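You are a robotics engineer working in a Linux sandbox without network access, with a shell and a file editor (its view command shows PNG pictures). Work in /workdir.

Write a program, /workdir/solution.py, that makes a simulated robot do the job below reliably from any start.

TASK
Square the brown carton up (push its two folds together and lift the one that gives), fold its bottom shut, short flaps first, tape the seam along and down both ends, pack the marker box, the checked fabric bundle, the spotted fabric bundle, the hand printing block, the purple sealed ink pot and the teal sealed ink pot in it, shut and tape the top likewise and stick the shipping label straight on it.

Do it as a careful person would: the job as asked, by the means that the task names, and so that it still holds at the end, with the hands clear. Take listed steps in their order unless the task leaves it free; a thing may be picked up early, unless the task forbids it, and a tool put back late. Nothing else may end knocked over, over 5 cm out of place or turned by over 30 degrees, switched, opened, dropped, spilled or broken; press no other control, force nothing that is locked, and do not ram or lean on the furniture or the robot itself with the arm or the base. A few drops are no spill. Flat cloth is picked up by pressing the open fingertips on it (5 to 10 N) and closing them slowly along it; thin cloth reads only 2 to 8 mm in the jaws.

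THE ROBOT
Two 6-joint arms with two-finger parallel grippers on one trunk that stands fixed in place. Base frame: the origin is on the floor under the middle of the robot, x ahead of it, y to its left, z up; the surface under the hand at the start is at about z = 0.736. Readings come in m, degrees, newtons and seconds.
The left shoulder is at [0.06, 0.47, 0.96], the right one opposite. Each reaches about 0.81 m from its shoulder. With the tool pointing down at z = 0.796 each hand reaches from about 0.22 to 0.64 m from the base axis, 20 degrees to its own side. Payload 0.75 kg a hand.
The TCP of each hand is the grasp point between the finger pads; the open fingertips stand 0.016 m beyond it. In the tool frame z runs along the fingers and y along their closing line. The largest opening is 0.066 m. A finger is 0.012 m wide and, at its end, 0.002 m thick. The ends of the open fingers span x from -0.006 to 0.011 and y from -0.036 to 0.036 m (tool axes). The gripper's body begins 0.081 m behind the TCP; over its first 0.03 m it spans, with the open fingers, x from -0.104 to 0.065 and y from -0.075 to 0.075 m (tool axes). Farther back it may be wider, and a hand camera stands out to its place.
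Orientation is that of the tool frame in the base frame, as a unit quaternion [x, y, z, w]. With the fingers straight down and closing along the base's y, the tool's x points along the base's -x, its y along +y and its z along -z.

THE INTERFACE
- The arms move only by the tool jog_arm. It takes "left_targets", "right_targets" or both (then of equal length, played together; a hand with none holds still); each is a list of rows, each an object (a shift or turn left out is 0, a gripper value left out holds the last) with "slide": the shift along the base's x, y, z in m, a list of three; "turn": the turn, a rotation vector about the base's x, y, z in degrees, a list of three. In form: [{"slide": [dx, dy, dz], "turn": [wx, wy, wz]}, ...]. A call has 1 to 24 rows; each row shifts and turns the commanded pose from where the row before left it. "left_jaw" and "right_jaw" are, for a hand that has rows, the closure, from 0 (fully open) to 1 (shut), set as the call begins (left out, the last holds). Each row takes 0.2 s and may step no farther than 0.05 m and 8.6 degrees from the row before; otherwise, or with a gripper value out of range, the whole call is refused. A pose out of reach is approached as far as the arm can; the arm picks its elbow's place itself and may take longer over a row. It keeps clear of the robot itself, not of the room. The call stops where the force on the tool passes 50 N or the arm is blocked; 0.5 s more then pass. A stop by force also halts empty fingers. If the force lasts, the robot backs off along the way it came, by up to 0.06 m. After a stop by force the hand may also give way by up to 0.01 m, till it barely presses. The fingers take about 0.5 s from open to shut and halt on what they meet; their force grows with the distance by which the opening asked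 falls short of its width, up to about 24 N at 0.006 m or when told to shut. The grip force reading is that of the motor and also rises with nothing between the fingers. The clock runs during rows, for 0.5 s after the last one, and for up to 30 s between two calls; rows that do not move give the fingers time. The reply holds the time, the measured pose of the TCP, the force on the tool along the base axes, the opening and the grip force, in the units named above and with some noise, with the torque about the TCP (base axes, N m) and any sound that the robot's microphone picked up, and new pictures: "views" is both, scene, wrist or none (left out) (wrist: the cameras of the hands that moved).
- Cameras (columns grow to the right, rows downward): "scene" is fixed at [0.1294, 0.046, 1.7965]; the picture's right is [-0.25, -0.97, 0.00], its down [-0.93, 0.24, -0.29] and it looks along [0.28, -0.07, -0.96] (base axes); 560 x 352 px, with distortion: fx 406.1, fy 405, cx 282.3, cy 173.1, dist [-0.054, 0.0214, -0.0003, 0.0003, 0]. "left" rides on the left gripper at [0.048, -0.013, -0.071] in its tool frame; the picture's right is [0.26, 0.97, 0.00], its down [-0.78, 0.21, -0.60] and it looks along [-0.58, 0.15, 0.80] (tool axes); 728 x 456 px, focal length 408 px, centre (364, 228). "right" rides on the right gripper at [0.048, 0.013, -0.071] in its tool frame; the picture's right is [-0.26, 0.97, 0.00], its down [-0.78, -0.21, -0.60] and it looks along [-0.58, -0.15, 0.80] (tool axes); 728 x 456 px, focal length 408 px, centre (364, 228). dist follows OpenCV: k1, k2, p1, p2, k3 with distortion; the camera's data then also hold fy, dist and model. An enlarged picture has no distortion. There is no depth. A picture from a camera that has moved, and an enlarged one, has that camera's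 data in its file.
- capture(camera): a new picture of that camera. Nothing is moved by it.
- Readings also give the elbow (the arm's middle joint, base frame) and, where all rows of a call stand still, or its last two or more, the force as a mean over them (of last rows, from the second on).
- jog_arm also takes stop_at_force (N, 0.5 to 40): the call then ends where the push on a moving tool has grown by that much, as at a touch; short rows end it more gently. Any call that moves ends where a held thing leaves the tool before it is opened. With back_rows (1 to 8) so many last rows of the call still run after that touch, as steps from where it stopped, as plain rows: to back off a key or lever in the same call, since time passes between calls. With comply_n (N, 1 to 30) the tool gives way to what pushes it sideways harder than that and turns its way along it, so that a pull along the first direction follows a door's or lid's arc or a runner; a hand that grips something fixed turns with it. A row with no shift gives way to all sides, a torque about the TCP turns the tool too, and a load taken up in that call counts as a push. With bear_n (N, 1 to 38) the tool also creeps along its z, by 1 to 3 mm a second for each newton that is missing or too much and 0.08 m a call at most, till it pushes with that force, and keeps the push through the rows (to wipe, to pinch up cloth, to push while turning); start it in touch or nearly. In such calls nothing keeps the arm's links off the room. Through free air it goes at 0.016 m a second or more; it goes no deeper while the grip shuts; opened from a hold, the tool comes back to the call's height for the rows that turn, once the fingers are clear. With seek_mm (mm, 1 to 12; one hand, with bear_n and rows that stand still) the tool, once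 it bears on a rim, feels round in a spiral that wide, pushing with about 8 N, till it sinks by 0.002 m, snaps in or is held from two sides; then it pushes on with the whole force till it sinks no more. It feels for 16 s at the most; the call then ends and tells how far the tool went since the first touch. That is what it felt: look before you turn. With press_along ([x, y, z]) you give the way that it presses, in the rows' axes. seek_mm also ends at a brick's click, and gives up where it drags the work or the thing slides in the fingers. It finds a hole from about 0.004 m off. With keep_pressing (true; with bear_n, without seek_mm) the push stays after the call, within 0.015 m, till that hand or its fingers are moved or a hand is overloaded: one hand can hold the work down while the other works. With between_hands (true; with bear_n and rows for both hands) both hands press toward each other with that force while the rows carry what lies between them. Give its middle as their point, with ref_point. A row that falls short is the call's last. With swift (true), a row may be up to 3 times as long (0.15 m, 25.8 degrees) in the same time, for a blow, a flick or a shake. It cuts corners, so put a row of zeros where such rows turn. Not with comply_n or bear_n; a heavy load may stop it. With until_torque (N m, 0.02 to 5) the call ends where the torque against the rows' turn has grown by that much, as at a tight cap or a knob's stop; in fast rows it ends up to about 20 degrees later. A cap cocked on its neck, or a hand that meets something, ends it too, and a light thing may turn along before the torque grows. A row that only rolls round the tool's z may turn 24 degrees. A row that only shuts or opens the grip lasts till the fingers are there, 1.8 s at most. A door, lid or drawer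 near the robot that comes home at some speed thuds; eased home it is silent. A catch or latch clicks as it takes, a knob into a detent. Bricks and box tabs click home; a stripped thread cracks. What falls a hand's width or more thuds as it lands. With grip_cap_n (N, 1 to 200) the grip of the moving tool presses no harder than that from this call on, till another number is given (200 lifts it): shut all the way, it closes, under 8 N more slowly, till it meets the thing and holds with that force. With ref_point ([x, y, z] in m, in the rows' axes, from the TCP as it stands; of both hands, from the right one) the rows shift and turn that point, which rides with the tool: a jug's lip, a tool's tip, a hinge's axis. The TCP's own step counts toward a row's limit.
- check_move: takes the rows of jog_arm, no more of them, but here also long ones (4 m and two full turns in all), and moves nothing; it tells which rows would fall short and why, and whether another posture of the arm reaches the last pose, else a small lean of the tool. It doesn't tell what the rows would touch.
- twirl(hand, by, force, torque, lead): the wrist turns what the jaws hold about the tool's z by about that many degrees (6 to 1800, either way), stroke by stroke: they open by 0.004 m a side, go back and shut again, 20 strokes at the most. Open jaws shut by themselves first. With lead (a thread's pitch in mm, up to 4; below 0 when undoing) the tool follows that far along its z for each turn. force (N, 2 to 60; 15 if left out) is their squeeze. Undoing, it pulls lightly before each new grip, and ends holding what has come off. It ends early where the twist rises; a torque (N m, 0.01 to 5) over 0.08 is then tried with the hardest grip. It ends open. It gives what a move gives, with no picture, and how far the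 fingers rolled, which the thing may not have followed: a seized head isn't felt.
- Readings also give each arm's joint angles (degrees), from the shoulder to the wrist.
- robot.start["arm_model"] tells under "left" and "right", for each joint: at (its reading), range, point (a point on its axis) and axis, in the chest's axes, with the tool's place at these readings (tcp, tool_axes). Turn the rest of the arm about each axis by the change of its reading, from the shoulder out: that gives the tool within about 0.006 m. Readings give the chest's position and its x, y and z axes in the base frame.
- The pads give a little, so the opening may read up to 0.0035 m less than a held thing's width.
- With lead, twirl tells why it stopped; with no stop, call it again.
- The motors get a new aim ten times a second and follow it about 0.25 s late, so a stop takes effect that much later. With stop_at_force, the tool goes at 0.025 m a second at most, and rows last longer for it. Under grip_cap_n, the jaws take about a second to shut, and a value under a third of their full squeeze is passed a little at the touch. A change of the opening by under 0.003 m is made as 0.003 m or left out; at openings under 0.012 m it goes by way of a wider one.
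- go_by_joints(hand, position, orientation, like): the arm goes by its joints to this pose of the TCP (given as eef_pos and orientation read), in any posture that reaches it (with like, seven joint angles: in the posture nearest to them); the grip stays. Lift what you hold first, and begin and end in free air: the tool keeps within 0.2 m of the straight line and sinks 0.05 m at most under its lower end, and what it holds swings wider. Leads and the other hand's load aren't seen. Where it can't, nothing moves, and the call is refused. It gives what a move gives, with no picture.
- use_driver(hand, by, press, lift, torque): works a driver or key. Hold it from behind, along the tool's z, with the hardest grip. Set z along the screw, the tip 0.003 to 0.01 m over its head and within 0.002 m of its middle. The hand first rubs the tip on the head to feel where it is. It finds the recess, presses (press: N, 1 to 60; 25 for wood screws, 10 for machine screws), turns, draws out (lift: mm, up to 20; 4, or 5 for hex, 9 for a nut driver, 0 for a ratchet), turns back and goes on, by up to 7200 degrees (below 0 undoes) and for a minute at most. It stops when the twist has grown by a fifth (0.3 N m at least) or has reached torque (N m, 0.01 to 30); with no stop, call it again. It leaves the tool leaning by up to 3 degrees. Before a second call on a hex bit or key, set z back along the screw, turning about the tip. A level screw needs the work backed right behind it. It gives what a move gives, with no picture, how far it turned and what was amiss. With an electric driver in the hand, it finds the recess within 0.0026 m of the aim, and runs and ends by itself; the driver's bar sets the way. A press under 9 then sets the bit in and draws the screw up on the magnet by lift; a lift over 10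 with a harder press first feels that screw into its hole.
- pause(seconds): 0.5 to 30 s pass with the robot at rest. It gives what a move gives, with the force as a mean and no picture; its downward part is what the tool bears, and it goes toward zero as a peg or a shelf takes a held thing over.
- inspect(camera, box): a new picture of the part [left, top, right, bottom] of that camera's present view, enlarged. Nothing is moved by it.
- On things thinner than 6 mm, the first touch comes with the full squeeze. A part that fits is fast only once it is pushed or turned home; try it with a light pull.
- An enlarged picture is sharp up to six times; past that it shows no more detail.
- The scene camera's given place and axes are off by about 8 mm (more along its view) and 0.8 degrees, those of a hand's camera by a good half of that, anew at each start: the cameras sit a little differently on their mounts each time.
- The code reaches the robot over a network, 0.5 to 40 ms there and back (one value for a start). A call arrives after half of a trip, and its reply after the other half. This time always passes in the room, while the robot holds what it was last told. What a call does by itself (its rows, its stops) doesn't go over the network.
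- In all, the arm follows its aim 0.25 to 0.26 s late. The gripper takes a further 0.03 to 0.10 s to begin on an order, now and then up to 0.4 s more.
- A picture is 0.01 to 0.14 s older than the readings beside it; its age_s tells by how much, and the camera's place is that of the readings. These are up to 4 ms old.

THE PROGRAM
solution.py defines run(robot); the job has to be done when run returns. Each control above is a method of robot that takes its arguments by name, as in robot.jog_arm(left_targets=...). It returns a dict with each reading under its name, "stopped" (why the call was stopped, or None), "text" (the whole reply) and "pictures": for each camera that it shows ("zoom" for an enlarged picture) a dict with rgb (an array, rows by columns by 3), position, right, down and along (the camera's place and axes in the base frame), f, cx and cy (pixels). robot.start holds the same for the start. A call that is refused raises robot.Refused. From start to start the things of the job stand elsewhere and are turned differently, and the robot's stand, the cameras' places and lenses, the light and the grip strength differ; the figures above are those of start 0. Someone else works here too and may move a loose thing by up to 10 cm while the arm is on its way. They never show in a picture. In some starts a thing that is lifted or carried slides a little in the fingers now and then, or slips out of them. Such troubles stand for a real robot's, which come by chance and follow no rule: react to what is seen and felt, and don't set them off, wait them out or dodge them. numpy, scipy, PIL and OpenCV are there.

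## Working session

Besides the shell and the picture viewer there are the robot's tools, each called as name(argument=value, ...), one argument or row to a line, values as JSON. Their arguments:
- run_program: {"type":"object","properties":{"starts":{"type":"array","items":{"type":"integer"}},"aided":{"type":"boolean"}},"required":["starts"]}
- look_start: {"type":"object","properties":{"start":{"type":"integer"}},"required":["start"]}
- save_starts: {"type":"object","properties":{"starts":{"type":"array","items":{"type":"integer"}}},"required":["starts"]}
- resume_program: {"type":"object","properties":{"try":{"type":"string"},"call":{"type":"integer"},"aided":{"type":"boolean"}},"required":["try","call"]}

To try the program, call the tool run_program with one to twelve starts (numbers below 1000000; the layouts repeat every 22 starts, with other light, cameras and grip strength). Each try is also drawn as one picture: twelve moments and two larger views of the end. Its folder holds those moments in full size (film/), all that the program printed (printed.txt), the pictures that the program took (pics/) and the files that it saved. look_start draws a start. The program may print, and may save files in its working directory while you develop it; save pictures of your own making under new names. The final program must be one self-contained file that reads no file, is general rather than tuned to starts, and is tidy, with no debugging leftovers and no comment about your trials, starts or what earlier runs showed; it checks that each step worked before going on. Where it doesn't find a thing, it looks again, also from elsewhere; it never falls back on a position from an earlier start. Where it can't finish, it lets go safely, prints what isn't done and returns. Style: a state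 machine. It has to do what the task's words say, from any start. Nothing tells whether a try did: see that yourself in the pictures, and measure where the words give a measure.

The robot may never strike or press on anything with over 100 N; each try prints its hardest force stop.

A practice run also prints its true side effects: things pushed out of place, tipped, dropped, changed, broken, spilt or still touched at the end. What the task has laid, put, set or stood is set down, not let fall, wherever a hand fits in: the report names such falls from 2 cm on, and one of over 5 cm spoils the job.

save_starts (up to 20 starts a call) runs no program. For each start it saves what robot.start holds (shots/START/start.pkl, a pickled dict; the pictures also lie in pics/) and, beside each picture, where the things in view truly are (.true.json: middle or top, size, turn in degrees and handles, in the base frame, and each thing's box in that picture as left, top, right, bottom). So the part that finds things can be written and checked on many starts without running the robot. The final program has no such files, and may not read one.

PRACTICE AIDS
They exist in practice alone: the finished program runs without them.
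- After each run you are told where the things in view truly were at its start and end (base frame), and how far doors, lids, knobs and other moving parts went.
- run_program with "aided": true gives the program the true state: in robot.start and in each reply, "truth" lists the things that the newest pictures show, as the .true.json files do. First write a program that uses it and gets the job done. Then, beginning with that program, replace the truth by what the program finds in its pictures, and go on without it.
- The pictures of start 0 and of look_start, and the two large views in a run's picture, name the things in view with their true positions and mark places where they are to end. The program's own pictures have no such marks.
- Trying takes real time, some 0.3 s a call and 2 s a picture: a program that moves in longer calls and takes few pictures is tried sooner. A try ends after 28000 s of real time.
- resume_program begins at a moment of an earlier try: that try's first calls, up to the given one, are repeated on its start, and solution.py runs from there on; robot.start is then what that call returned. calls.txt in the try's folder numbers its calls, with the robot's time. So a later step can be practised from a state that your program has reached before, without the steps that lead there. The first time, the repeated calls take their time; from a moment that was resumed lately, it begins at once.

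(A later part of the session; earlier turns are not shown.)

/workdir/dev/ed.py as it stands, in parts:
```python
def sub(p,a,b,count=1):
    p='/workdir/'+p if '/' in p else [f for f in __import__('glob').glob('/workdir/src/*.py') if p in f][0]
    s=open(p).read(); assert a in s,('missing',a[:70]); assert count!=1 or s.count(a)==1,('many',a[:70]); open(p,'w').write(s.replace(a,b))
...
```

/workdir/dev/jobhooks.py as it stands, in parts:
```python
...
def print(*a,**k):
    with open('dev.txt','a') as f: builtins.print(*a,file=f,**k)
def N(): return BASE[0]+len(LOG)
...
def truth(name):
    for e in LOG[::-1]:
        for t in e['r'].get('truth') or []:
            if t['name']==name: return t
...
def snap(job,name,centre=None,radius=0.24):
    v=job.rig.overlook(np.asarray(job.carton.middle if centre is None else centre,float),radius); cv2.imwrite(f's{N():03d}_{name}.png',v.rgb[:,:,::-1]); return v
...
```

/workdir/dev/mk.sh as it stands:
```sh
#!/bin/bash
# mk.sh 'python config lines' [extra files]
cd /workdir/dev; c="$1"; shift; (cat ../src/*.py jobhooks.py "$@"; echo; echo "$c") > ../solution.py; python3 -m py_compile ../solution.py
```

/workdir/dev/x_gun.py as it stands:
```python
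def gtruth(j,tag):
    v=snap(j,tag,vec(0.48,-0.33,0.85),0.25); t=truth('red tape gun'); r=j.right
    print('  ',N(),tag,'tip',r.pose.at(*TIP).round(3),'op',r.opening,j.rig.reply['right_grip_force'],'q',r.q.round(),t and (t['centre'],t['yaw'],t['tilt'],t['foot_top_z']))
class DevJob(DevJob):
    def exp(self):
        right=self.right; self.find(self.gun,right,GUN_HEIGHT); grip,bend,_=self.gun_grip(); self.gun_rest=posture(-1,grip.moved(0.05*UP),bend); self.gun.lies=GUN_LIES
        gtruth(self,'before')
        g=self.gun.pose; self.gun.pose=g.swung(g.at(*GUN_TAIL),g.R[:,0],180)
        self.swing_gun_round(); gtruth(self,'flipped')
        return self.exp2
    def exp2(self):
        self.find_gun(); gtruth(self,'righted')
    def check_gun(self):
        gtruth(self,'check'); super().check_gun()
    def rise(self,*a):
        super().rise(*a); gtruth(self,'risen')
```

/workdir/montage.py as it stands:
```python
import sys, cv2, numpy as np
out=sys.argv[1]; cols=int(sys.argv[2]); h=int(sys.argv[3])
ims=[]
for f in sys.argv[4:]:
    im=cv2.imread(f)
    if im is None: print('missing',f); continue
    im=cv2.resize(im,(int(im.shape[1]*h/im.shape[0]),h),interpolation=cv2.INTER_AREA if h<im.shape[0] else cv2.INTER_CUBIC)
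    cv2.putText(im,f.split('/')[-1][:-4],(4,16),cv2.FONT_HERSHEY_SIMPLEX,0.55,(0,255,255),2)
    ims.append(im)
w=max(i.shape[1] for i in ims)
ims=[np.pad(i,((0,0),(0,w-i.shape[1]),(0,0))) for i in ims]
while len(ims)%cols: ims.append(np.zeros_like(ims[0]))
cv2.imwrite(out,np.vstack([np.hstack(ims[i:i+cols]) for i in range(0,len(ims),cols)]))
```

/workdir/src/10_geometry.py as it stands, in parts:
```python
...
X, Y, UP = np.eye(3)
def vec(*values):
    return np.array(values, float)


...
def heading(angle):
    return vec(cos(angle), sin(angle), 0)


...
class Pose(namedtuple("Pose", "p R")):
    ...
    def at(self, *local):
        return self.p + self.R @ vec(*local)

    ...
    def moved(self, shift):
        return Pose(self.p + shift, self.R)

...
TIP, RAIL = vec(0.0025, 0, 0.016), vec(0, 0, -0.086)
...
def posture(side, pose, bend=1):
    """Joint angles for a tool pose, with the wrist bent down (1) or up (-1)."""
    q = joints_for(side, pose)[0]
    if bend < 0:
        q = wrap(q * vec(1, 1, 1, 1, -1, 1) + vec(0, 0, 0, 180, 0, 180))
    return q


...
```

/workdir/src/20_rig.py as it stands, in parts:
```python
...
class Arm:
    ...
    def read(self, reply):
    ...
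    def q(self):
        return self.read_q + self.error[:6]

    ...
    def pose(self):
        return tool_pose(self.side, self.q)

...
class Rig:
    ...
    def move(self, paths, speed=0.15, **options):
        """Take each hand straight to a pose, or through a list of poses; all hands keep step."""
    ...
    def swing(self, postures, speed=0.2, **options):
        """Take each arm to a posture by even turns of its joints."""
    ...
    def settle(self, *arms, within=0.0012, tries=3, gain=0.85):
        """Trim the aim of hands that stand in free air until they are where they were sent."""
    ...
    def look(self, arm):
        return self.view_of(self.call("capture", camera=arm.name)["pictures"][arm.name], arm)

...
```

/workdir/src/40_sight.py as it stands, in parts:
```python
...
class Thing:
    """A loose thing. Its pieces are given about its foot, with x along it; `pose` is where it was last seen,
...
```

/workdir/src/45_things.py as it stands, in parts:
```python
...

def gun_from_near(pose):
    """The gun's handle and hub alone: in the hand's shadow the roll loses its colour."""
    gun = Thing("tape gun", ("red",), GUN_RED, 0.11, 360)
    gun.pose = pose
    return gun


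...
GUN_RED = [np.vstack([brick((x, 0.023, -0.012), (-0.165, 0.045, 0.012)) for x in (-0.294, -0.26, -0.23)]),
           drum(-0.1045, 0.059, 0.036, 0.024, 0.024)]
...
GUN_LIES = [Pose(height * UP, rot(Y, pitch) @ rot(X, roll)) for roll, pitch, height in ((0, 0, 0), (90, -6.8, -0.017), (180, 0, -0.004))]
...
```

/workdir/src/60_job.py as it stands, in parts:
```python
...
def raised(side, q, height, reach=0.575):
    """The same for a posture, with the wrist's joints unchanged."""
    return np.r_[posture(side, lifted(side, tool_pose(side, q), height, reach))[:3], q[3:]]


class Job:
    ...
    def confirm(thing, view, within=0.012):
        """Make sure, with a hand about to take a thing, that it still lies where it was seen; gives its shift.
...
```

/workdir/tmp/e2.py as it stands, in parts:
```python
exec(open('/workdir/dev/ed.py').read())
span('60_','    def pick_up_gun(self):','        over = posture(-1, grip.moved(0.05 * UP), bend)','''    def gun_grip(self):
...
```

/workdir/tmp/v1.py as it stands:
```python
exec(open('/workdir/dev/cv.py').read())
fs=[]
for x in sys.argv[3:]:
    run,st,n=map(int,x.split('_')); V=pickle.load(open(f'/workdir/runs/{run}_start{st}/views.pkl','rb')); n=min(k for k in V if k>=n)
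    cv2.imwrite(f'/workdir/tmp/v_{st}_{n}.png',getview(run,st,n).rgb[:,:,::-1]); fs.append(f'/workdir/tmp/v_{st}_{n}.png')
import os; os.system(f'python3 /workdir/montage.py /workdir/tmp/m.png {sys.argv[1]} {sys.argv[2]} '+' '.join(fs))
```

```bash
cd /workdir; sed -n 680,960p src/60_job.py
```

```text
        left.push_point, left.push = left.goal.local(back.hinge), -6 * UP
        rig.move({left: upright.swung(back.hinge, back.axis, LEVERED)}, speed=0.04)
        self.levered = True
        rig.swing({right: posture(-1, self.carton.pinch(-1).moved(axes @ vec(-0.04, 0, 0.055)))})
        return self.fold_front

    def steady_lid(self):
        """Hold flaps down again that are taped already."""
        rig, left, pose = self.rig, self.left, self.back_stroke.pose(90)
        rig.swing({left: posture(1, pose.moved(self.carton.pose.R @ vec(0, 0.05, 0.08)))}, jaws={left: 0.036})
        rig.move({left: [pose.moved(0.02 * UP), pose]}, speed=0.04)
        left.push_point = TIP
        self.press_lid(left)
        self.lid_held = True
        return self.take_gun

    # ---- taping

    def take_gun(self):
        self.pick_up_gun()
        return self.tape_near_end

    def tidy_gun(self):
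        """Put a gun back that has slipped from the fingers when the seam was taped."""
        self.pick_up_gun()
        self.put_down_gun()
        return self.review_flaps

    def gun_grip(self):
        """The hand's easiest pose on the handle, the way that its wrist bends there, and its merit."""
        grip = self.gun.pose.then(GUN_GRIP)

        def option(turn, bend):
            hand = grip.swung(grip.p, UP, turn)
            postures = [posture(-1, hand.moved(height * UP), bend) for height in (0, 0.05)]
            room = min(clearance(hand.points([RAIL, -HAND * UP]), [np.vstack(self.carton.pieces(SHUT_FLAPS))]) - 0.075,
                       clearance(hand.points(hand_points(0.045)), map(self.label.pose.points, FEEDER)))
            return hand, bend, min(6, 400 * room, *(min(ease(q), 110 - abs(q[3] - 30)) for q in postures)) - 0.3 * abs(turn)

        return max((option(turn, bend) for turn in range(-12, 13, 2) for bend in (1, -1)), key=lambda option: option[2])

    def find_gun(self):
        """If the gun has fallen so that the hand cannot take it as usual, it is first laid right."""
        gun, right = self.gun, self.right
        self.find(gun, right, GUN_HEIGHT)
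        if gun.pose.R[2, 1] > 0.5:
            self.tip_gun()
            self.find(gun, right, GUN_HEIGHT)
        if gun.pose.R[2, 2] < -0.5 or gun.lies is GUN_LIES and gun.pose.R[2, 2] > 0.5 and self.gun_grip()[2] < -18:
            self.swing_gun_round()
            self.find(gun, right, GUN_HEIGHT)
        if gun.pose.R[2, 2] < 0.5:
            raise Trouble("the tape gun does not lie on its side")

    def tip_gun(self):
        """Tip a gun that stands upright onto its side, by the top of its roll."""
        rig, right, gun = self.rig, self.right, self.gun.pose
        top = gun.at(-0.1045, 0.098, 0)
        outward = level(top - shoulder(-1))
        axes = pitched(unit(outward), np.interp(norm(outward), [0.45, 0.7], [0, 50]))
        way = [tip_at(top + gap * gun.R[:, 2], axes) for gap in (0.05, -0.04)]
        rig.swing({right: raised(-1, posture(-1, way[0]), 0.15)}, jaws={right: SHUT})
        rig.move({right: [way[0].moved(0.04 * UP), *way]}, speed=0.05)
        self.withdraw(right)

    def swing_gun_round(self):
        """Take the gun by the end of its handle, so loosely that it hangs when lifted; turn it, and lay it where it lay."""
        rig, right, gun = self.rig, self.right, self.gun.pose
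        home = tool_pose(-1, self.gun_rest).moved(-0.05 * UP).then(GUN_GRIP.inverse())

        def taking(lean, turn):
            axes = pitched(heading(gun.yaw + turn), lean) @ rot(UP, 180 * (gun.R[2, 2] < 0))
            return tip_at(level(gun.at(*GUN_TAIL) + 0.022 * axes[:, 2]) + (right.table + 0.006) * UP, axes)

        def laying(slope, lean):
            return home.then(Pose(rot(Y, slope) @ GUN_TAIL - 0.006 * UP, pitched(X, lean)))

        grip = max((taking(lean, turn) for turn in (0, 5, -5, 10, -10) for lean in (0, 15, -15, 30, -30)),
                   key=lambda pose: min(ease(posture(-1, pose)), -2))
        rig.swing({right: raised(-1, posture(-1, grip), 0.25)}, jaws={right: 0.05})
        rig.swing({right: posture(-1, grip.moved(0.055 * UP))})
        rig.settle(right)
        rig.move({right: grip}, speed=0.02)
        self.grip_gently(right, HANDLE, 10)
        self.check_gun()
        self.rise(right, 0.3)
        rig.swing({right: posture(-1, laying(0, 0).moved(0.3 * UP))}, speed=0.1)
        self.check_gun()
        rig.move({right: [laying(slope, 0.6 * slope) for slope in (85, 70, 55, 40, 25, 10, 0)]}, speed=0.06)
        rig.grip({right: 0.05}, grip_cap_n=200)
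        self.withdraw(right)

    def pick_up_gun(self):
        rig, right = self.rig, self.right
        self.gun_dropped = False
        self.find_gun()
        grip, bend, _ = self.gun_grip()
        over = posture(-1, grip.moved(0.05 * UP), bend)
        rig.swing({right: raised(-1, over, 0.15)}, jaws={right: 0.045})
        rig.swing({right: over})
        rig.settle(right)
        self.confirm(gun_from_near(self.gun.pose), rig.look(right), 0.017)
        rig.move({right: grip.moved(0.022 * UP)}, speed=0.05)
        rig.move({right: grip}, speed=0.012)
        rig.grip({right: SHUT})
        self.check_gun()
        if self.gun_rest is None:
            self.gun_rest = over
        rig.move({right: grip.moved(0.05 * UP)}, speed=0.05)
        if rig.look(right).painted("red").mean() < 0.15:  # Held deep enough, the handle fills much of the picture.
            rig.move({right: grip.moved(0.03 * UP)}, speed=0.015)
            raise Trouble("the tape gun slides in the fingers")
        self.gun_in_hand = gun_held()
        rig.swing({right: raised(-1, over, 0.2, LOADED_REACH)}, speed=0.12)

    def see_gun_in_hand(self):
        """Show the gun to the left hand. A roller that is pressed on askew twists the gun out of the fingers."""
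        rig, right = self.rig, self.right
        rig.swing({right: posture(-1, self.gun_hand(-0.17, 0.025, 0).moved(0.03 * self.carton.pose.R[:, 0]))}, speed=0.1)
        self.check_gun()

        def tape(*slip):
            return [right.pose.then(gun_held(*slip)).points(piece) for piece in GUN_TAPE]

        slip = fit([rig.look(self.left)], ("tape",), tape, (0, 0, 0), (4, 0.004, 0.008), stiffness=30, doubt=0.1)
        self.gun_in_hand = gun_held(*slip)

    def check_gun(self):
        if abs(self.right.opening - HANDLE) > 0.004:
            raise Trouble("the tape gun is not held by its handle")

    def gun_hand(self, *station):
        return self.carton.lid.then(gun_taping(*station)).then(self.gun_in_hand.inverse())

    def move_gun(self, *stations, push=(0, 0, 0), speed=0.05):
        """While the gun presses on an end, the left hand bears against it, or the carton would slide."""
        left, right = self.left, self.right
        right.push_point, right.push = self.gun_in_hand.p, self.carton.pose.R @ vec(*push)
        left.push = -BEARING * UP - 0.6 * level(right.push) - 0.6 * abs(push[1]) * UP
        self.rig.move({right: [self.gun_hand(*station) for station in stations], left: [left.goal] * len(stations)}, speed=speed)

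    def lay_tape(self, stretch, start, end, toward, force):
        """Set the roller on the carton and roll it to another station, listening for the tape to run off.
        On a wall the gun yields in the fingers; if the tape is silent there, the gun is pressed harder and harder."""
        rig, right = self.rig, self.right
        way, rips, snug = vec(0, *np.subtract(end, start)[:2]), [], right.opening
        last = round(norm(way) / 0.01)

        def roll(y, z, lean, **options):
            sunk = 10 * max(right.opening - snug, 0) * sin(lean)  # The roller sinks as the handle pries the fingers apart.
            self.move_gun((y, z + sunk, lean), **options)

        for index, station in enumerate(np.linspace(start, end, last + 1)):
            if index == 0 or right.lag() @ self.carton.pose.R @ unit(way) > 0.014:
                roll(*station - 0.009 * vec(*toward[1:], 0))
                rig.settle(right, within=0.002, gain=0.7)
            roll(*station, push=force * (toward + 0.2 * unit(way) * (index > 0)), speed=0.03)
            due = toward[1] and index in (0, last) and not any(rips[1:])
            while due and not rig.sounds["rip"] and force < 9 and right.opening < HANDLE + 0.002:
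                force += 1
                roll(*station, push=force * toward)
            rips.append(rig.sounds.pop("rip", 0))
            self.rips[stretch] += rips[-1]
            self.check_gun()
        if self.rips[stretch] < norm(way) / 0.035:
            raise Trouble(f"the tape did not run onto the {stretch}")

    def tape_near_end(self):
        self.see_gun_in_hand()
        self.rig.sounds.clear()
        wall = -HALF_LONG - BOARD - ROLLER
        self.move_gun((wall - 0.016, 0, -5))
        self.lay_tape("near end", (wall, -0.047, -5), (wall, -0.009, -5), Y, 5)
        self.move_gun((wall - 0.002, 0.02, -5))
        return self.tape_seam

    def tape_seam(self):
        """Tape half of the seam, which then holds the flaps, and the rest with the left hand out of the way."""
        rig, left, lid = self.rig, self.left, self.carton.lid
        self.lay_tape("near half", (-0.108, ROLLER, -7), (0.01, ROLLER, -7), -UP, 6)
        left.relax()
        self.lid_held = False
        aside = lid.then(touching(vec(0.058, 0.03, 0), UP, pitched(heading(-150), 42)))
        rig.move({left: left.goal.moved(0.01 * UP)}, speed=0.03)
        rig.move({left: [left.goal.moved(lid.R @ vec(0.01, 0.05, 0.04)), aside.moved(0.015 * UP)]}, jaws={left: SHUT})
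        rig.move({left: aside}, speed=0.04)
        self.press_lid(left)
        self.move_gun((0.01, 0.04, -7))
        self.flip_wrist(self.gun_hand(0.01, 0.04, 14))
        self.lay_tape("far half", (0.015, ROLLER, 14), (0.114, ROLLER, 14), -UP, 6)
        return self.tape_far_end

    def flip_wrist(self, goal):
        """Bend the right wrist the other way while the roller stays put; its joints cannot roll the whole seam."""
        right, roller = self.right, self.gun_in_hand.p
        start, end = right.goal_q, posture(-1, goal, -1)
        roll = (start[3] + start[5] + end[3] + end[5]) / 2
        bends = start[3:], (start[3], 8, roll - start[3]), (start[3], -8, roll - start[3]), (end[3], -8, roll - end[3]), end[3:]
        wrists = np.vstack([np.linspace(*bends[:2], 8), np.linspace(*bends[2:4], 20), np.linspace(*bends[3:], 8)])
        track = [np.r_[optimize.least_squares(lambda q: tool_pose(-1, np.r_[q, wrist]).at(*roller) - goal.at(*roller),
                                              start[:3]).x, wrist] for wrist in wrists]
        self.rig.play({right: track[:8]})
        self.rig.go_by_joints(right, track[8])
        self.rig.play({right: track[8:]})
        self.rig.settle(right)

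    def tape_far_end(self):
        """Roll down the end, and tip the blade into the tape. The more squarely the gun points at the wall, the harder
        it can press; but the wrist has to stay above the trunk."""
        wall = HALF_LONG + BOARD + ROLLER

        def station(z):
            def fits(lean):
                hand = self.gun_hand(wall + 0.009, z, lean)
                q = posture(-1, hand, -1)
                return hand.at(0, 0, -HAND)[2] > 0.95 and ease(q) > 0 and q[2] > 50

            return wall, z, max(filter(fits, range(55, 73)), default=55)

        start, end = station(-0.013 - 0.01 * (self.mishaps % 2)), station(-0.046)
        self.move_gun((0.11, 0.02, 14), (wall + 0.004, 0.02, 25), (wall + 0.004, 0, start[2] - 3))
        self.lay_tape("far end", start, end, -Y, 5)
        self.move_gun((wall, -0.043, 38), push=-2 * Y)
        self.move_gun((wall + 0.015, -0.044, 30), (wall + 0.015, 0.03, 25))
        self.move_gun((0.08, 0.1, 14), speed=0.1)
        return self.put_gun_back

    def put_gun_back(self):
        rig, left = self.rig, self.left
        left.relax()
        rig.move({left: [left.goal.moved(0.01 * UP), left.goal.moved(self.carton.pose.R @ vec(0, 0.05, 0.08))]}, speed=0.08)
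        rig.park(left)
        self.put_down_gun()
        return self.check_tape

    def put_down_gun(self):
        """If the right hand holds the gun, lift it clear of the carton and lay it where it lay."""
        rig, right, over = self.rig, self.right, self.gun_rest
        if self.gun_in_hand and not right.holds:
            self.gun_dropped, self.gun.lies = True, GUN_LIES
        elif self.gun_in_hand:
            right.relax()
            gun = self.carton.lid.inverse().then(right.goal).then(self.gun_in_hand)
            x, y, z = gun.p
            if math.hypot(x, y) < 0.2 and z < 0.05:
                y, lean = y + math.copysign(0.015, y) * (z < 0.005), min(-math.degrees(math.asin(gun.R[1, 0])), 25)
                rig.move({right: [self.gun_hand(y, height, lean) for height in (z, 0.05)]}, speed=0.05)
            rig.swing({right: raised(-1, over, 0.2, LOADED_REACH)}, speed=0.12)
            rig.swing({right: over}, speed=0.12)
            rig.settle(right)
            rig.move({right: right.goal.moved(-0.026 * UP)}, speed=0.04)
            self.gun_in_hand = None
            rig.move({right: right.goal.moved(-0.019 * UP)}, speed=0.012)
            rig.grip({right: 0.045})
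            rig.move({right: right.goal.moved(0.05 * UP)}, speed=0.08)
            rig.swing({right: raised(-1, over, 0.15)})
            rig.park(right)
        self.gun_in_hand = None

    def check_tape(self):
        """Look at the seam from above, and at both ends with the hands."""
        rig, view = self.rig, self.see_carton(SHUT_FLAPS)
        if tape_contrast(view, self.carton.lid, SEAM).min() < 0.05:
            raise Trouble("the tape does not cover the seam")
        rig.swing({arm: posture(arm.side, self.carton.before_end(arm.side)) for arm in rig.arms}, jaws=dict.fromkeys(rig.arms, WIDE))
        ends = [tape_contrast(rig.look(arm), self.carton.end(arm.side), (0.014, 0.03)) for arm in rig.arms]
        rig.park(*rig.arms)
        if np.min(ends) < 0.06:
            raise Trouble("the tape does not go down both ends")
        self.end_stage()
        return self.take_label if self.carton.upright else self.turn_straight

    # ---- turning the carton over

    def carry_between(self, hold, way, push, bend, folds=SHUT_FLAPS):
        """Take the carton between the hands, as `hold` places them, through a list of frames and let it go."""
        rig, arms = self.rig, self.rig.arms

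        def hands(pose, gap=0.0):
            return {arm: hold(arm.side, pose, gap) for arm in arms}
```

```bash
cd /workdir; cat src/20_rig.py
```

```text
# ----------------------------------------------------------------- cameras

# Colours are log(red / green) and log(blue / green), less the same of the table's top.
PALETTE = {"table": (0, 0), "grey": (0.13, 0.1), "card": (0.34, -0.2), "tape": (0.55, -0.8), "red": (1.1, 0),
           "blue": (-0.47, 0.58), "teal": (-0.5, 0.16), "purple": (0.38, 0.62), "pink": (0.42, 0.25),
           "green": (-0.3, -0.3), "lilac": (0.22, 0.35)}


class View:
    """A picture, the pose of its camera (axes: right, down, along), how the table looks to that camera, and the
    pieces of the arms that may be in the way."""

    def __init__(self, picture, pose, tint=None, arms=()):
        self.rgb, self.pose, self.tint, self.arms = picture["rgb"], pose, tint, list(arms)
        self.f = vec(picture["f"], picture.get("fy") or picture["f"])
        self.centre = vec(picture["cx"], picture["cy"]) - 0.5
        self.dist = picture.get("dist")

    def project(self, points):
        d = self.pose.local(points)
        xy = d[..., :2] / np.maximum(d[..., 2:], 1e-3)
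        if self.dist is not None:
            r2 = (xy ** 2).sum(-1, keepdims=True)
            xy = xy * (1 + r2 * (self.dist[0] + r2 * self.dist[1]))
        return self.centre + self.f * xy

    def rays(self, pixels):
        xy = (np.asarray(pixels, float) - self.centre) / self.f
        if self.dist is not None:
            r2 = (xy ** 2).sum(-1, keepdims=True)
            xy = xy / (1 + r2 * (self.dist[0] + r2 * self.dist[1]))
        return np.concatenate([xy, np.ones_like(xy[..., :1])], -1) @ self.pose.R.T

    def at_height(self, pixels, z):
        rays = self.rays(pixels)
        return self.pose.p + rays * ((z - self.pose.p[2]) / rays[..., 2:])

    def shows(self, pixels, border=2):
        rows, columns = self.rgb.shape[:2]
        return ((pixels >= border) & (pixels <= vec(columns, rows) - 1 - border)).all(-1)

    @cached_property
    def shades(self):
        """Each pixel's two colour numbers and its log brightness."""
        red, green, blue = cv2.split(np.log(cv2.GaussianBlur(np.float32(self.rgb), (0, 0), 0.8) + 4))
        return np.dstack([red - green, blue - green, green])

    def shades_at(self, points):
        columns, rows = np.int32(np.clip(self.project(points), 0, vec(*self.rgb.shape[1::-1]) - 1)).T
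        return self.shades[rows, columns]

    @cached_property
    def colours(self):
        shades = self.shades - self.tint
        nearest = np.argmin([((shades[..., :2] - colour) ** 2).sum(-1) for colour in PALETTE.values()], axis=0)
        colours = {name: nearest == index for index, name in enumerate(PALETTE)}
        colours["table"] &= shades[..., 2] > -0.8
        paper = np.uint8(colours["grey"] & (shades[..., 2] > 0))
        colours["white"] = cv2.morphologyEx(paper, cv2.MORPH_CLOSE, np.ones((7, 7), np.uint8)) > 0
        return colours

    def painted(self, *names):
        return np.any([self.colours[name] for name in names], axis=0)

    def evidence(self, colours):
        return np.float32(self.painted(*colours)) - np.float32(self.painted("table"))


def stated_pose(picture):
    u, _, vt = np.linalg.svd(np.column_stack([picture["right"], picture["down"], picture["along"]]))
    return Pose(np.array(picture["position"], float), u @ vt)


def scene_camera(stated, error):
    return Pose(stated.p + error[:3], turned(error[3:]) @ stated.R)


def hand_camera(side, q, stated, error):
    """Where a hand's camera truly is; `error` holds the joints' zero errors and the shift and turn of its mount."""
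    on_tool = tool_pose(side, q).inverse().then(stated)
    return tool_pose(side, q + error[:6]).then(Pose(on_tool.p + error[6:9], turned(error[9:]) @ on_tool.R))


# -------------------------------------------------------------------- arms

class Arm:
    """One arm: its readings, corrected to true poses, and what it has been told."""

    SAG = vec(0, 0.22, -0.17, 0, 0, 0), vec(0, 0.146, 0.162, 0.69, 0.16, 0.66)
    FRICTION = vec(0.1, 0.2, 0.16, 0.1, 0.2, 0.19), vec(0, 0.083, 0.079, 0.2, 0.064, 0)
    STIFFNESS = vec(73, 220, 260, 57, 100, 9.5)

    def __init__(self, name, side):
        self.name, self.side = name, side
        self.error = np.zeros(12)
        self.push_point, self.jaw, self.parked = TIP, WIDE, READY
        self.reading = self.read_q = self.opening = self.tint = self.table = None
        self.aim = self.goal_q = self.push = self.twist = self.trim = self.strain = self.driven = None

    def read(self, reply):
        name = self.name
        self.reading = Pose(np.array(reply[name + "_eef_pos"], float),
                            Rotation.from_quat(reply[name + "_orientation"]).as_matrix())
        coarse = np.delete(reply[name + "_joint angles"], 2)
        fine = joints_for(self.side, self.reading, coarse)[0]
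        self.read_q = fine if abs(coarse[4]) > 8 else np.r_[fine[:3], coarse[3:]]
        self.opening = reply[name + "_opening"]

    @property
    def q(self):
        return self.read_q + self.error[:6]

    @property
    def pose(self):
        return tool_pose(self.side, self.q)

    @property
    def goal(self):
        return tool_pose(self.side, self.goal_q)

    @property
    def holds(self):
        return self.jaw == SHUT and self.opening > 0.0012

    def rest(self):
        """Take note that the robot now aims at the pose where the arm stands."""
        self.aim, self.goal_q = self.reading, self.q
        self.strain = np.zeros(6)
        self.relax()

    def relax(self, push=(0, 0, 0)):
        """From the next move on, press with nothing but the given force."""
        self.push, self.twist, self.trim, self.driven = vec(*push), np.zeros(3), np.zeros(6), np.zeros(6)

    def correct(self, gain):
        """Trim the aim by what the joints now miss their goal."""
        miss = self.goal_q - self.q
        wanting = np.abs(miss) > vec(0.06, 0.08, 0.08, 0.25, 0.2, 0.4)
        self.trim = np.clip(self.trim + gain * miss * wanting, -3, 3)
        self.driven = np.where(wanting, np.sign(miss), self.driven)

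    def levers(self, q):
        tool, axes, points = linkage(self.side, q)
        return np.cross(axes, tool.at(*self.push_point) - points)

    def lag(self):
        return self.goal.at(*self.push_point) - self.pose.at(*self.push_point)

    def give(self, direction):
        """How far the hand yields along a direction for each newton."""
        return float(((self.levers(self.goal_q) @ direction) ** 2 / self.STIFFNESS).sum())

    def aims(self, track):
        """The poses to command so that the joints follow a track in spite of sag, friction and the push wanted."""
        torques = self.levers(track[-1]) @ self.push + linkage(self.side, track[-1])[1] @ self.twist
        strains = np.linspace(self.strain, self.trim + np.degrees(torques / self.STIFFNESS), len(track) + 1)
        aims = []
        for q, strain in zip(track, strains[1:]):
            self.driven = np.clip(self.driven + (q - self.goal_q) / 0.1, -1, 1)
            self.goal_q, self.strain = q, strain
            load = weight_torques(self.side, q)
            lead = (self.FRICTION[0] + self.FRICTION[1] * np.abs(load)) * self.driven - self.SAG[0] - self.SAG[1] * load
            aims.append(tool_pose(self.side, q - self.error[:6] + lead + strain))
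        return aims

    def row_to(self, aim):
        row = {"slide": (aim.p - self.aim.p).tolist(), "turn": turn_of(aim.R @ self.aim.R.T).tolist()}
        self.aim = aim
        return row


def steps_between(a, b, slide, turn):
    return math.ceil(max(norm(b.p - a.p) / slide, norm(turn_of(b.R @ a.R.T)) / turn, 1e-9))


def subdivided(paths, slide, turn):
    """Paths of equal length, given from their starts, in steps that are small enough and keep time."""
    steps = {arm: [] for arm in paths}
    for leg in range(1, len(next(iter(paths.values())))):
        count = max(steps_between(path[leg - 1], path[leg], slide, turn) for path in paths.values())
        for arm, path in paths.items():
            steps[arm] += [path[leg - 1].toward(path[leg], step / count) for step in range(1, count + 1)]
    return steps


def evened(tracks, most=7):
    """Joint tracks of equal length, given from their starts, with more steps where a joint would turn fast."""
    jumps = np.max([np.abs(np.diff(track, axis=0)).max(1) for track in tracks.values()], axis=0)
    return {arm: [q for a, b, jump in zip(track, track[1:], jumps) for q in np.linspace(a, b, int(jump / most) + 2)[1:]]
            for arm, track in tracks.items()}


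class Rig:
    """The robot, moved and seen in true coordinates."""

    ROW_TIME, MAX_ROWS, MAX_SLIDE, MAX_TURN = 0.2, 24, 0.049, 8.5

    def __init__(self, robot):
        self.robot = robot
        self.left, self.right = self.arms = Arm("left", 1), Arm("right", -1)
        self.scene_error, self.scene_tint = np.zeros(6), None
        self.scene_picture = robot.start["pictures"]["scene"]
        self.reply, self.sounds, self.longest_slide = None, Counter(), self.MAX_SLIDE
        self.note(robot.start)
        view = self.view_of(self.scene_picture)
        for arm in self.arms:
            arm.rest()
            if hidden(view, [WORKING_PLACE], arm_pieces(arm.side, READY)) > 0.04:
                arm.parked = FOLDED

    def note(self, reply):
        self.sounds.update((reply.get("heard") or "").split(", "))
        if "left_eef_pos" in reply:
            self.reply = reply
            for arm in self.arms:
                arm.read(reply)

    def call(self, control, **arguments):
        try:
            reply = getattr(self.robot, control)(**arguments)
        except self.robot.Refused as refusal:
            raise Trouble(f"{control} was refused: {refusal}") from refusal
        self.note(reply)
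        return reply

    def drive(self, arms, control, **arguments):
        """A call that moves arms. If it fails, they are left aiming at where they stand; after a stop, both are,
        and the next moves are gentle."""
        try:
            reply = self.call(control, **arguments)
            if reply["stopped"]:
                arms, self.longest_slide = self.arms, 0.007
                raise Trouble(reply["stopped"])
            if "out of reach" in reply["text"]:
                raise Trouble("a pose was out of reach")
        except Trouble:
            for arm in arms:
                arm.rest()
            raise

    def go_by_joints(self, arm, q):
        """Go to a posture through free air; afterwards the robot's aim is known exactly."""
        arm.aim = arm.aims([q])[0]
        self.drive([arm], "go_by_joints", hand=arm.name, position=arm.aim.p.tolist(), like=np.insert(q, 2, 0).tolist(),
                   orientation=Rotation.from_matrix(arm.aim.R).as_quat().tolist())

    def cross(self, arm, track, **options):
        """Play a joint track in free air; where the wrist passes through straight, only going by joints works."""
        track = np.vstack([arm.goal_q, track])
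        bend = track[:, 4] * np.sign(track[-1, 4])
        if bend.min() < 0:
            before = max(np.flatnonzero(bend < -12), default=0)
            after = min(np.flatnonzero(bend > 12), default=len(track) - 1)
            self.play({arm: track[:before + 1]}, **options)
            self.go_by_joints(arm, track[after])
            track = track[after:]
        self.play({arm: track}, **options)

    def play(self, tracks, jaws=None, **options):
        """Play joint tracks of equal length, a row for each entry; `jaws` gives openings."""
        for arm in tracks.keys() & (jaws or {}):
            arm.jaw, options[arm.name + "_jaw"] = jaws[arm], 1 - jaws[arm] / WIDE
        aims = subdivided({arm: [arm.aim] + arm.aims(track) for arm, track in tracks.items()},
                          self.longest_slide, self.MAX_TURN)
        self.longest_slide = min(1.2 * self.longest_slide, self.MAX_SLIDE)
        length = len(next(iter(aims.values())))
        for part in np.array_split(np.arange(length), math.ceil(length / self.MAX_ROWS)):
            rows = {arm.name + "_targets": [arm.row_to(aims[arm][i]) for i in part] for arm in tracks}
            self.drive(tracks, "jog_arm", **rows, **options)

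    def pace(self, speed):
        """The shift and the turn of a row at a speed."""
        return speed * self.ROW_TIME, float(np.clip(speed * self.ROW_TIME * 230, 2, 7))

    def move(self, paths, speed=0.15, **options):
        """Take each hand straight to a pose, or through a list of poses; all hands keep step."""
        paths = {arm: [arm.goal] + ([path] if isinstance(path, Pose) else list(path)) for arm, path in paths.items()}
        tracks = {arm: [arm.goal_q] for arm in paths}
        for arm, poses in subdivided(paths, *self.pace(speed)).items():
            for pose in poses:
                q, margin = joints_for(arm.side, pose, tracks[arm][-1])
                if margin < 0:
                    raise Trouble(f"the {arm.name} hand cannot reach {np.round(pose.p, 2)}")
                tracks[arm].append(q)
        self.play(evened(tracks), **options)

    def swing(self, postures, speed=0.2, **options):
        """Take each arm to a posture by even turns of its joints."""
        rows = 1
        for arm, q in postures.items():
            if (q < JOINT_RANGE[:, 0]).any() or (q > JOINT_RANGE[:, 1]).any() or q[2] < 20:
                raise Trouble(f"the {arm.name} arm cannot take the posture {np.round(q)}")
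            if arm.goal_q[1] < -60 and q is not READY:
                self.swing({arm: READY})
            if q[4] * arm.goal_q[4] < 0:
                straight = arm.goal_q + (q - arm.goal_q) * arm.goal_q[4] / (arm.goal_q[4] - q[4])
                bent = vec(0, 0, 0, 0, math.copysign(12, q[4]), 0)
                self.swing({arm: straight - bent}, speed, **options)
                self.go_by_joints(arm, straight + bent)
            way = {arm: [tool_pose(arm.side, q) for q in np.linspace(arm.goal_q, q, 3)]}
            rows = max(rows, len(subdivided(way, *self.pace(speed))[arm]), math.ceil(np.abs(q - arm.goal_q).max() / 8))
        self.play({arm: np.linspace(arm.goal_q, q, rows + 1)[1:] for arm, q in postures.items()}, **options)

    def park(self, *arms):
        """Take arms out of the way, and out of the scene camera's sight."""
        for arm in arms:
            arm.relax()
        self.swing(dict.fromkeys(arms, READY))
        for arm in arms:
            if (arm.parked != READY).any():
                self.swing({arm: arm.parked})

    def hold(self, *arms, rows=1, **options):
        self.play({arm: [arm.goal_q] * rows for arm in arms}, **options)

    def grip(self, openings, **options):
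        self.hold(*openings, rows=3, jaws=openings, **options)

    def settle(self, *arms, within=0.0012, tries=3, gain=0.85):
        """Trim the aim of hands that stand in free air until they are where they were sent."""
        for _ in range(tries):
            off = [arm for arm in arms if norm(arm.lag()) > within]
            if not off:
                return
            for arm in off:
                arm.correct(gain)
            self.hold(*off)

    def view_of(self, picture, arm=None):
        stated = stated_pose(picture)
        others = [piece for other in self.arms if other is not arm for piece in arm_pieces(other.side, other.q)]
        if arm is None:
            return View(picture, scene_camera(stated, self.scene_error), self.scene_tint, others)
        own = [arm.pose.points(finger) for finger in fingers(arm.opening)]
        return View(picture, hand_camera(arm.side, arm.read_q, stated, arm.error), arm.tint, others + own)

    def look(self, arm):
        return self.view_of(self.call("capture", camera=arm.name)["pictures"][arm.name], arm)

    def enlarge(self, centre, radius):
        """The scene camera's picture of what lies within a radius of a point, as the robot gives it."""
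        whole = self.view_of(self.scene_picture)
        size = vec(*whole.rgb.shape[1::-1])
        half = np.minimum(whole.f[0] * radius / norm(centre - whole.pose.p) * size / size[1], size / 2)
        middle = np.clip(whole.project(centre), half, size - half)
        box = [int(round(v)) for v in (*(middle - half), *(middle + half))]
        return self.call("inspect", camera="scene", box=box)["pictures"]["zoom"]

    def overlook(self, centre, radius):
        return self.view_of(self.enlarge(centre, radius))
```

```bash
cd /workdir; python3 tmp/v1.py 2 352 153_60_88 153_60_90 153_60_106 153_60_61
```

```text
(no output)
```

View /workdir/tmp/m.png

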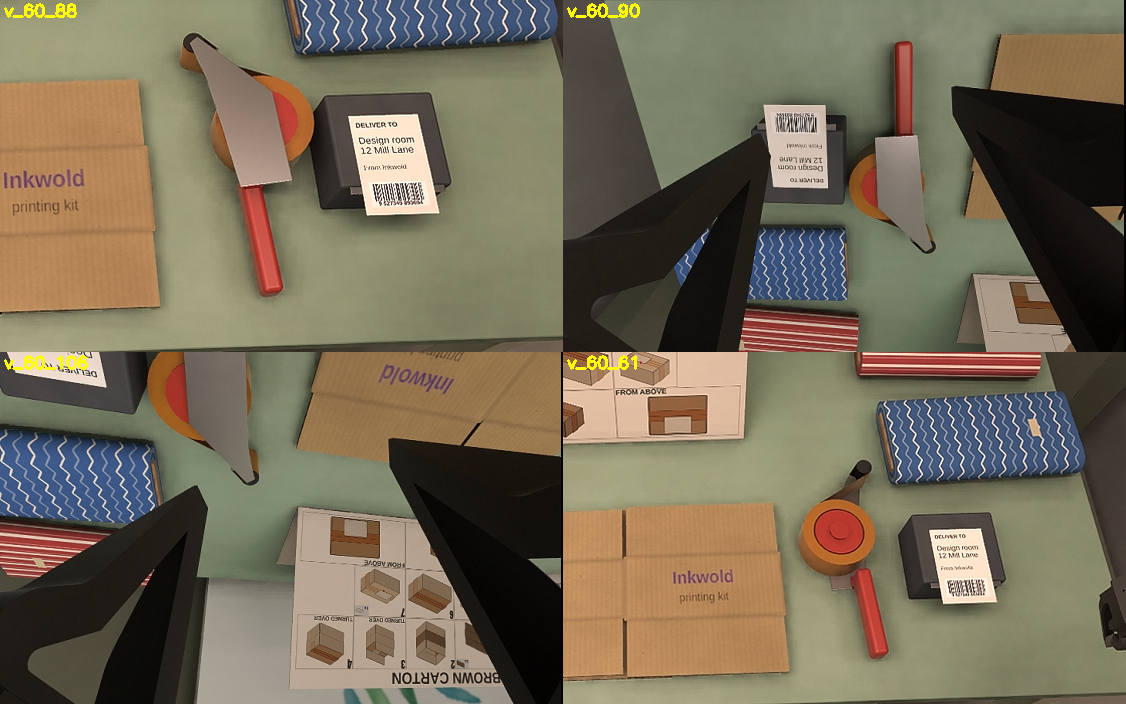

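```bash
cd /workdir; cat dev/ed.py; cat > tmp/e1.py <<'E'
exec(open('/workdir/dev/ed.py').read())
sub('45','''def gun_from_near(pose):
    """The gun's handle and hub alone: in the hand's shadow the roll loses its colour."""
    gun = Thing("tape gun", ("red",), GUN_RED, 0.11, 360)
''','''def gun_from_near(pose):
    """The gun's handle, and its hub if that is on top: in the hand's shadow the roll loses its colour."""
    gun = Thing("tape gun", ("red",), GUN_RED if pose.R[2, 2] > 0 else GUN_RED[:1], 0.11, 360)
''')
sub('60','''        rig.swing({right: raised(-1, posture(-1, grip), 0.25)}, jaws={right: 0.05})
        rig.swing({right: posture(-1, grip.moved(0.055 * UP))})
        rig.settle(right)
        rig.move({right: grip}, speed=0.02)
''','''        rig.swing({right: raised(-1, posture(-1, grip), 0.25)}, jaws={right: 0.06})
        rig.swing({right: posture(-1, grip.moved(0.07 * UP))})
        rig.settle(right)
        across = heading(gun.yaw + 90)
        grip = grip.moved(self.confirm(gun_from_near(gun), rig.look(right), 0.04) @ across * across)
        rig.move({right: [grip.moved(0.055 * UP), grip]}, speed=0.015)
''')
E
python3 tmp/e1.py; dev/mk.sh "RESUME=('152_start60','line_up','exp'); STOP='REVIEW'" x_gun.py
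```

```text
def sub(p,a,b,count=1):
    p='/workdir/'+p if '/' in p else [f for f in __import__('glob').glob('/workdir/src/*.py') if p in f][0]
    s=open(p).read(); assert a in s,('missing',a[:70]); assert count!=1 or s.count(a)==1,('many',a[:70]); open(p,'w').write(s.replace(a,b))
def span(p,a,b,new):
    p='/workdir/'+p if '/' in p else [f for f in __import__('glob').glob('/workdir/src/*.py') if p in f][0]
    s=open(p).read(); i=s.index(a); j=s.index(b,i) if b else len(s); open(p,'w').write(s[:i]+new+s[j:])
```

resume_program(
  try="152_start60",
  call=58,
  aided=true,
)

```text
start 60: the program ran to its end; ended at 228 s after 81 calls; force stops 0; side effects: none; picture: runs/154_start60/film.png
truly, at the start (base frame, m): brown carton middle [0.451, 0.044, 0.735], turned -92.0 degrees; marker box middle [0.633, 0.264, 0.743], turned -96.0 degrees; brown carton inside top [0.407, 0.046, 0.821], turned -92.0 degrees; checked fabric bundle middle [0.381, 0.337, 0.749], turned -87.0 degrees; spotted fabric bundle middle [0.526, 0.332, 0.749], turned -87.0 degrees; hand printing block middle [0.532, 0.232, 0.754], turned -84.0 degrees; sealed ink pot middle [0.352, 0.238, 0.753], turned -72.0 degrees; sealed ink pot middle [0.442, 0.235, 0.753], turned -72.0 degrees; shipping label middle [0.429, -0.495, 0.808], turned -92.0 degrees; brown carton back bottom flap middle [0.352, -0.122, 0.744], turned to 0.0 degrees (shut 90.0, open 0.0); brown carton front bottom flap middle [0.358, 0.047, 0.735], turned to 0.0 degrees (shut 90.0, open 0.0); brown carton back wall middle [0.446, -0.125, 0.744], turned to 178.0 degrees (shut 90.0, open 0.0); brown carton left bottom flap middle [0.363, 0.082, 0.741], turned to 0.0 degrees (shut 90.0, open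 0.0); brown carton left wall middle [0.452, 0.08, 0.741], turned to 2.0 degrees (shut 90.0, open 0.0); brown carton back top flap middle [0.54, -0.128, 0.744], turned to 0.0 degrees (shut 90.0, open 0.0); brown carton left top flap middle [0.542, 0.077, 0.741], turned to 0.0 degrees (shut 90.0, open 0.0)
truly, at the end (base frame, m): brown carton middle [0.451, 0.044, 0.735], turned -92.0 degrees; marker box middle [0.633, 0.264, 0.743], turned -96.0 degrees; brown carton inside top [0.407, 0.046, 0.821], turned -92.0 degrees; checked fabric bundle middle [0.381, 0.337, 0.749], turned -87.0 degrees; spotted fabric bundle middle [0.526, 0.332, 0.749], turned -87.0 degrees; hand printing block middle [0.532, 0.232, 0.754], turned -84.0 degrees; sealed ink pot middle [0.352, 0.238, 0.753], turned -72.0 degrees; sealed ink pot middle [0.442, 0.235, 0.753], turned -72.0 degrees; shipping label middle [0.429, -0.495, 0.808], turned -92.0 degrees; label feeder middle [0.455, -0.496, 0.77], turned -92.0 degrees
truly, parts that move: brown carton back bottom flap turns from 90 (shut) to 0 (open) degrees: 0 at the start, 0 to 0 on the way, 0 at the end; brown carton front bottom flap turns from 90 (shut) to 0 (open) degrees: 0 at the start, 0 to 0 on the way, 0 at the end; brown carton back wall turns from 90 (shut) to 0 (open) degrees: 178 at the start, 178 to 178 on the way, 178 at the end; brown carton left bottom flap turns from 90 (shut) to 0 (open) degrees: 0 at the start, 0 to 0 on the way, 0 at the end; brown carton left wall turns from 90 (shut) to 0 (open) degrees: 2 at the start, 2 to 2 on the way, 2 at the end; brown carton back top flap turns from 90 (shut) to 0 (open) degrees: 0 at the start, 0 to 0 on the way, 0 at the end; brown carton left top flap turns from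 90 (shut) to 0 (open) degrees: 0 at the start, 0 to 0 on the way, 0 at the end; brown carton right wall turns from 90 (shut) to 0 (open) degrees: 2 at the start, 2 to 2 on the way, 2 at the end
```

```bash
cd /workdir; cat runs/154_start60/dev.txt; grep -n -A6 "tidy_gun" runs/152_start58/dev.txt | head -30; cat > dev/x_tip.py <<'E'
def gtruth(j,tag):
    v=snap(j,tag,vec(0.48,-0.25,0.85),0.3); t=truth('red tape gun'); r=j.right
    print('  ',N(),tag,'tip',r.pose.at(*TIP).round(3),'op',r.opening,'q',r.q.round(),t and (t['centre'],t['yaw'],t['tilt'],t['foot_top_z']))
class DevJob(DevJob):
    def tip_gun(self):
        gtruth(self,'before'); super().tip_gun(); gtruth(self,'tipped')
    def swing_gun_round(self):
        gtruth(self,'before'); super().swing_gun_round(); gtruth(self,'swung')
    def put_down_gun(self):
        super().put_down_gun(); gtruth(self,'down')
def patch(j): j.gun.lies=GUN_LIES
E
```

```text
== 58 exp t=68 k=1.10
   61 before tip [ 0.238 -0.528  1.084] op 0.066 0.0 q [-13. -32. 112.  -4.  99. -14.] None
    tape g scene [ -1. -32.] 0 hand [ -1. -34.] 0 sh 0.89
   72 check tip [ 0.35  -0.368  0.739] op 0.022 10.0 q [  19.   21.  131.    0.   28. -163.] ([0.468, -0.344, 0.762], 3.0, 0, [0.733, 0.791])
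   74 risen tip [ 0.351 -0.367  1.037] op 0.0218 10.2 q [  20.  -10.  102.   -0.   88. -162.] ([0.347, -0.348, 0.922], -174.0, 98, [0.766, 1.079])
   77 check tip [ 0.349 -0.364  1.038] op 0.0218 9.8 q [ 20.  -9. 101.   0.  88.  17.] ([0.347, -0.379, 0.924], 0.0, 97, [0.767, 1.08])
   86 risen tip [ 0.35  -0.365  1.065] op 0.066 0.1 q [20. -9. 97.  0. 92. 18.] ([0.467, -0.369, 0.76], 2.0, 175, [0.719, 0.802])
   89 flipped tip [ 0.237 -0.518  1.081] op 0.066 0.1 q [-15. -32. 112.  -0. 100. -15.] ([0.466, -0.369, 0.76], 2.0, 175, [0.719, 0.801])
== 89 exp2 t=139 k=1.10
    tape g scene [ -7. -14.] -1 hand [-5. -1.] 0 sh 0.71
   119 check tip [ 0.349 -0.343  0.739] op 0.0221 9.6 q [  24.   22.  129.    0.   29. -156.] ([0.462, -0.357, 0.76], 1.0, 176, [0.72, 0.8])
   121 risen tip [ 0.35  -0.343  1.036] op 0.0218 9.2 q [  24.   -8.  101.   -0.   88. -156.] ([0.347, -0.359, 0.92], -174.0, 86, [0.765, 1.076])
   124 check tip [ 0.347 -0.367  1.037] op 0.0218 9.6 q [ 20.  -9. 102.  -0.  88.  17.] ([0.343, -0.349, 0.92], -12.0, 87, [0.765, 1.076])
   133 risen tip [ 0.349 -0.366  1.065] op 0.066 0.1 q [ 20. -10.  97.  -0.  93.  17.] ([0.467, -0.345, 0.762], 2.0, 0, [0.733, 0.791])
   138 righted tip [ 0.237 -0.519  1.082] op 0.066 0.1 q [-15. -32. 112.  -0. 100. -15.] ([0.467, -0.345, 0.762], 2.0, 0, [0.733, 0.791])
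       
end 139
47:== 294 tidy_gun t=456 k=0.62
48-    tape g scene [-8. -6.] -2 hand [ -8. -11.] -1 sh 0.50
49-331 STOPPED stopped in row 3 (right hand): the force on the tool passed its limit at 50 N (the readings are from
50-   red 0.04
51:tidy_gun: stopped in row 3 (right hand): the force on the tool passed its limit at 50 N (the readings are from after the stop); the commanded pose is now the measured one
52-== 331 review_flaps1 t=500 k=0.62
53-== 340 check_tape t=522 k=0.62
54-      card 0.98 hid 0.00 table 0.017   341  seen [ 0.409 -0.039] 55 th 90/None err [ 7. -4. -0.] -1.3 t90 
55-      contrast 0.11 0.24
56-      contrast 0.74 0.77
57-      contrast 0.12 0.14
```

```bash
cd /workdir; dev/mk.sh "RESUME=('152_start58','tidy_gun'); STOP='REVIEW'" x_tip.py
```

```text
(no output)
```

resume_program(
  try="152_start58",
  call=294,
  aided=true,
)

```text
start 58: the program ran to its end; ended at 490 s after 21 calls; force stops 0; side effects: none; picture: runs/155_start58/film.png
truly, at the start (base frame, m): marker box middle [0.598, 0.288, 0.74], turned -90.0 degrees; brown carton inside top [0.35, 0.047, 0.819], turned -79.0 degrees; checked fabric bundle middle [0.323, 0.401, 0.746], turned -91.0 degrees; spotted fabric bundle middle [0.456, 0.374, 0.746], turned -105.0 degrees; hand printing block middle [0.506, 0.279, 0.752], turned -73.0 degrees; sealed ink pot middle [0.312, 0.257, 0.751], turned -92.0 degrees; sealed ink pot middle [0.402, 0.264, 0.751], turned -65.0 degrees; shipping label middle [0.498, -0.502, 0.805], turned -89.0 degrees; brown carton back bottom flap middle [0.334, -0.129, 0.742], turned to 0.0 degrees (shut 90.0, open 0.0); brown carton back wall middle [0.426, -0.112, 0.742], turned to 178.0 degrees (shut 90.0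, open 0.0); brown carton front bottom flap middle [0.302, 0.038, 0.732], turned to 0.0 degrees (shut 90.0, open 0.0); brown carton left bottom flap middle [0.299, 0.073, 0.739], turned to 0.0 degrees (shut 90.0, open 0.0); brown carton left wall middle [0.387, 0.09, 0.739], turned to 2.0 degrees (shut 90.0, open 0.0); brown carton back top flap middle [0.518, -0.094, 0.742], turned to 0.0 degrees (shut 90.0, open 0.0); brown carton front top flap middle [0.486, 0.073, 0.732], turned to 0.0 degrees (shut 90.0, open 0.0); brown carton left top flap middle [0.476, 0.107, 0.739], turned to 0.0 degrees (shut 90.0, open 0.0)
truly, at the end (base frame, m): brown carton middle [0.352, -0.106, 0.867], turned -34.0 degrees; marker box middle [0.598, 0.288, 0.74], turned -90.0 degrees; brown carton inside top [0.401, -0.034, 0.911], turned -34.0 degrees; checked fabric bundle middle [0.323, 0.401, 0.746], turned -91.0 degrees; spotted fabric bundle middle [0.456, 0.374, 0.746], turned -105.0 degrees; hand printing block middle [0.506, 0.279, 0.752], turned -73.0 degrees; sealed ink pot middle [0.312, 0.257, 0.751], turned -92.0 degrees; sealed ink pot middle [0.402, 0.264, 0.751], turned -65.0 degrees; shipping label middle [0.498, -0.502, 0.805], turned -89.0 degrees; label feeder middle [0.524, -0.501, 0.768], turned -89.0 degrees
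truly, parts that move: brown carton back bottom flap turns from 90 (shut) to 0 (open) degrees: 0 at the start, -8.5 to 90.3 on the way, 90.2 at the end; brown carton back wall turns from 90 (shut) to 0 (open) degrees: 178 at the start, 45 to 178 on the way, 92.3 at the end; brown carton front bottom flap turns from 90 (shut) to 0 (open) degrees: 0 at the start, -2.6 to 90.3 on the way, 90.2 at the end; brown carton left bottom flap turns from 90 (shut) to 0 (open) degrees: 0 at the start, 0 to 90.6 on the way, 90 at the end; brown carton left wall turns from 90 (shut) to 0 (open) degrees: 2 at the start, 2 to 135 on the way, 87.7 at the end; brown carton back top flap turns from 90 (shut) to 0 (open) degrees: 0 at the start, -0.7 to 2.3 on the way, -0.3 at the end; brown carton front top flap turns from 90 (shut) to 0 (open) degrees: 0 at the start, -0.8 to 1.7 on the way, 0.6 at the end; brown carton left top flap turns from 90 (shut) to 0 (open) degrees: 0 at the start, -1.1 to 0.1 on the way, -1.1 at the end
```

```bash
cd /workdir; cat runs/155_start58/dev.txt; python3 montage.py tmp/m.png 2 352 runs/155_start58/s*.png
```

```text
== 294 tidy_gun t=456 k=0.62
   302 before tip [ 0.238 -0.516  1.082] op 0.0655 q [-14. -32. 112.  -0. 100. -14.] None
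   313 tipped tip [ 0.237 -0.519  1.081] op 0.0158 q [-15. -32. 112.  -0. 100. -15.] ([0.633, -0.225, 0.776], 2.0, 90, [0.696, 0.855])
tidy_gun: the tape gun does not lie on its side
== 315 review_flaps1 t=489 k=0.62
end 315
```

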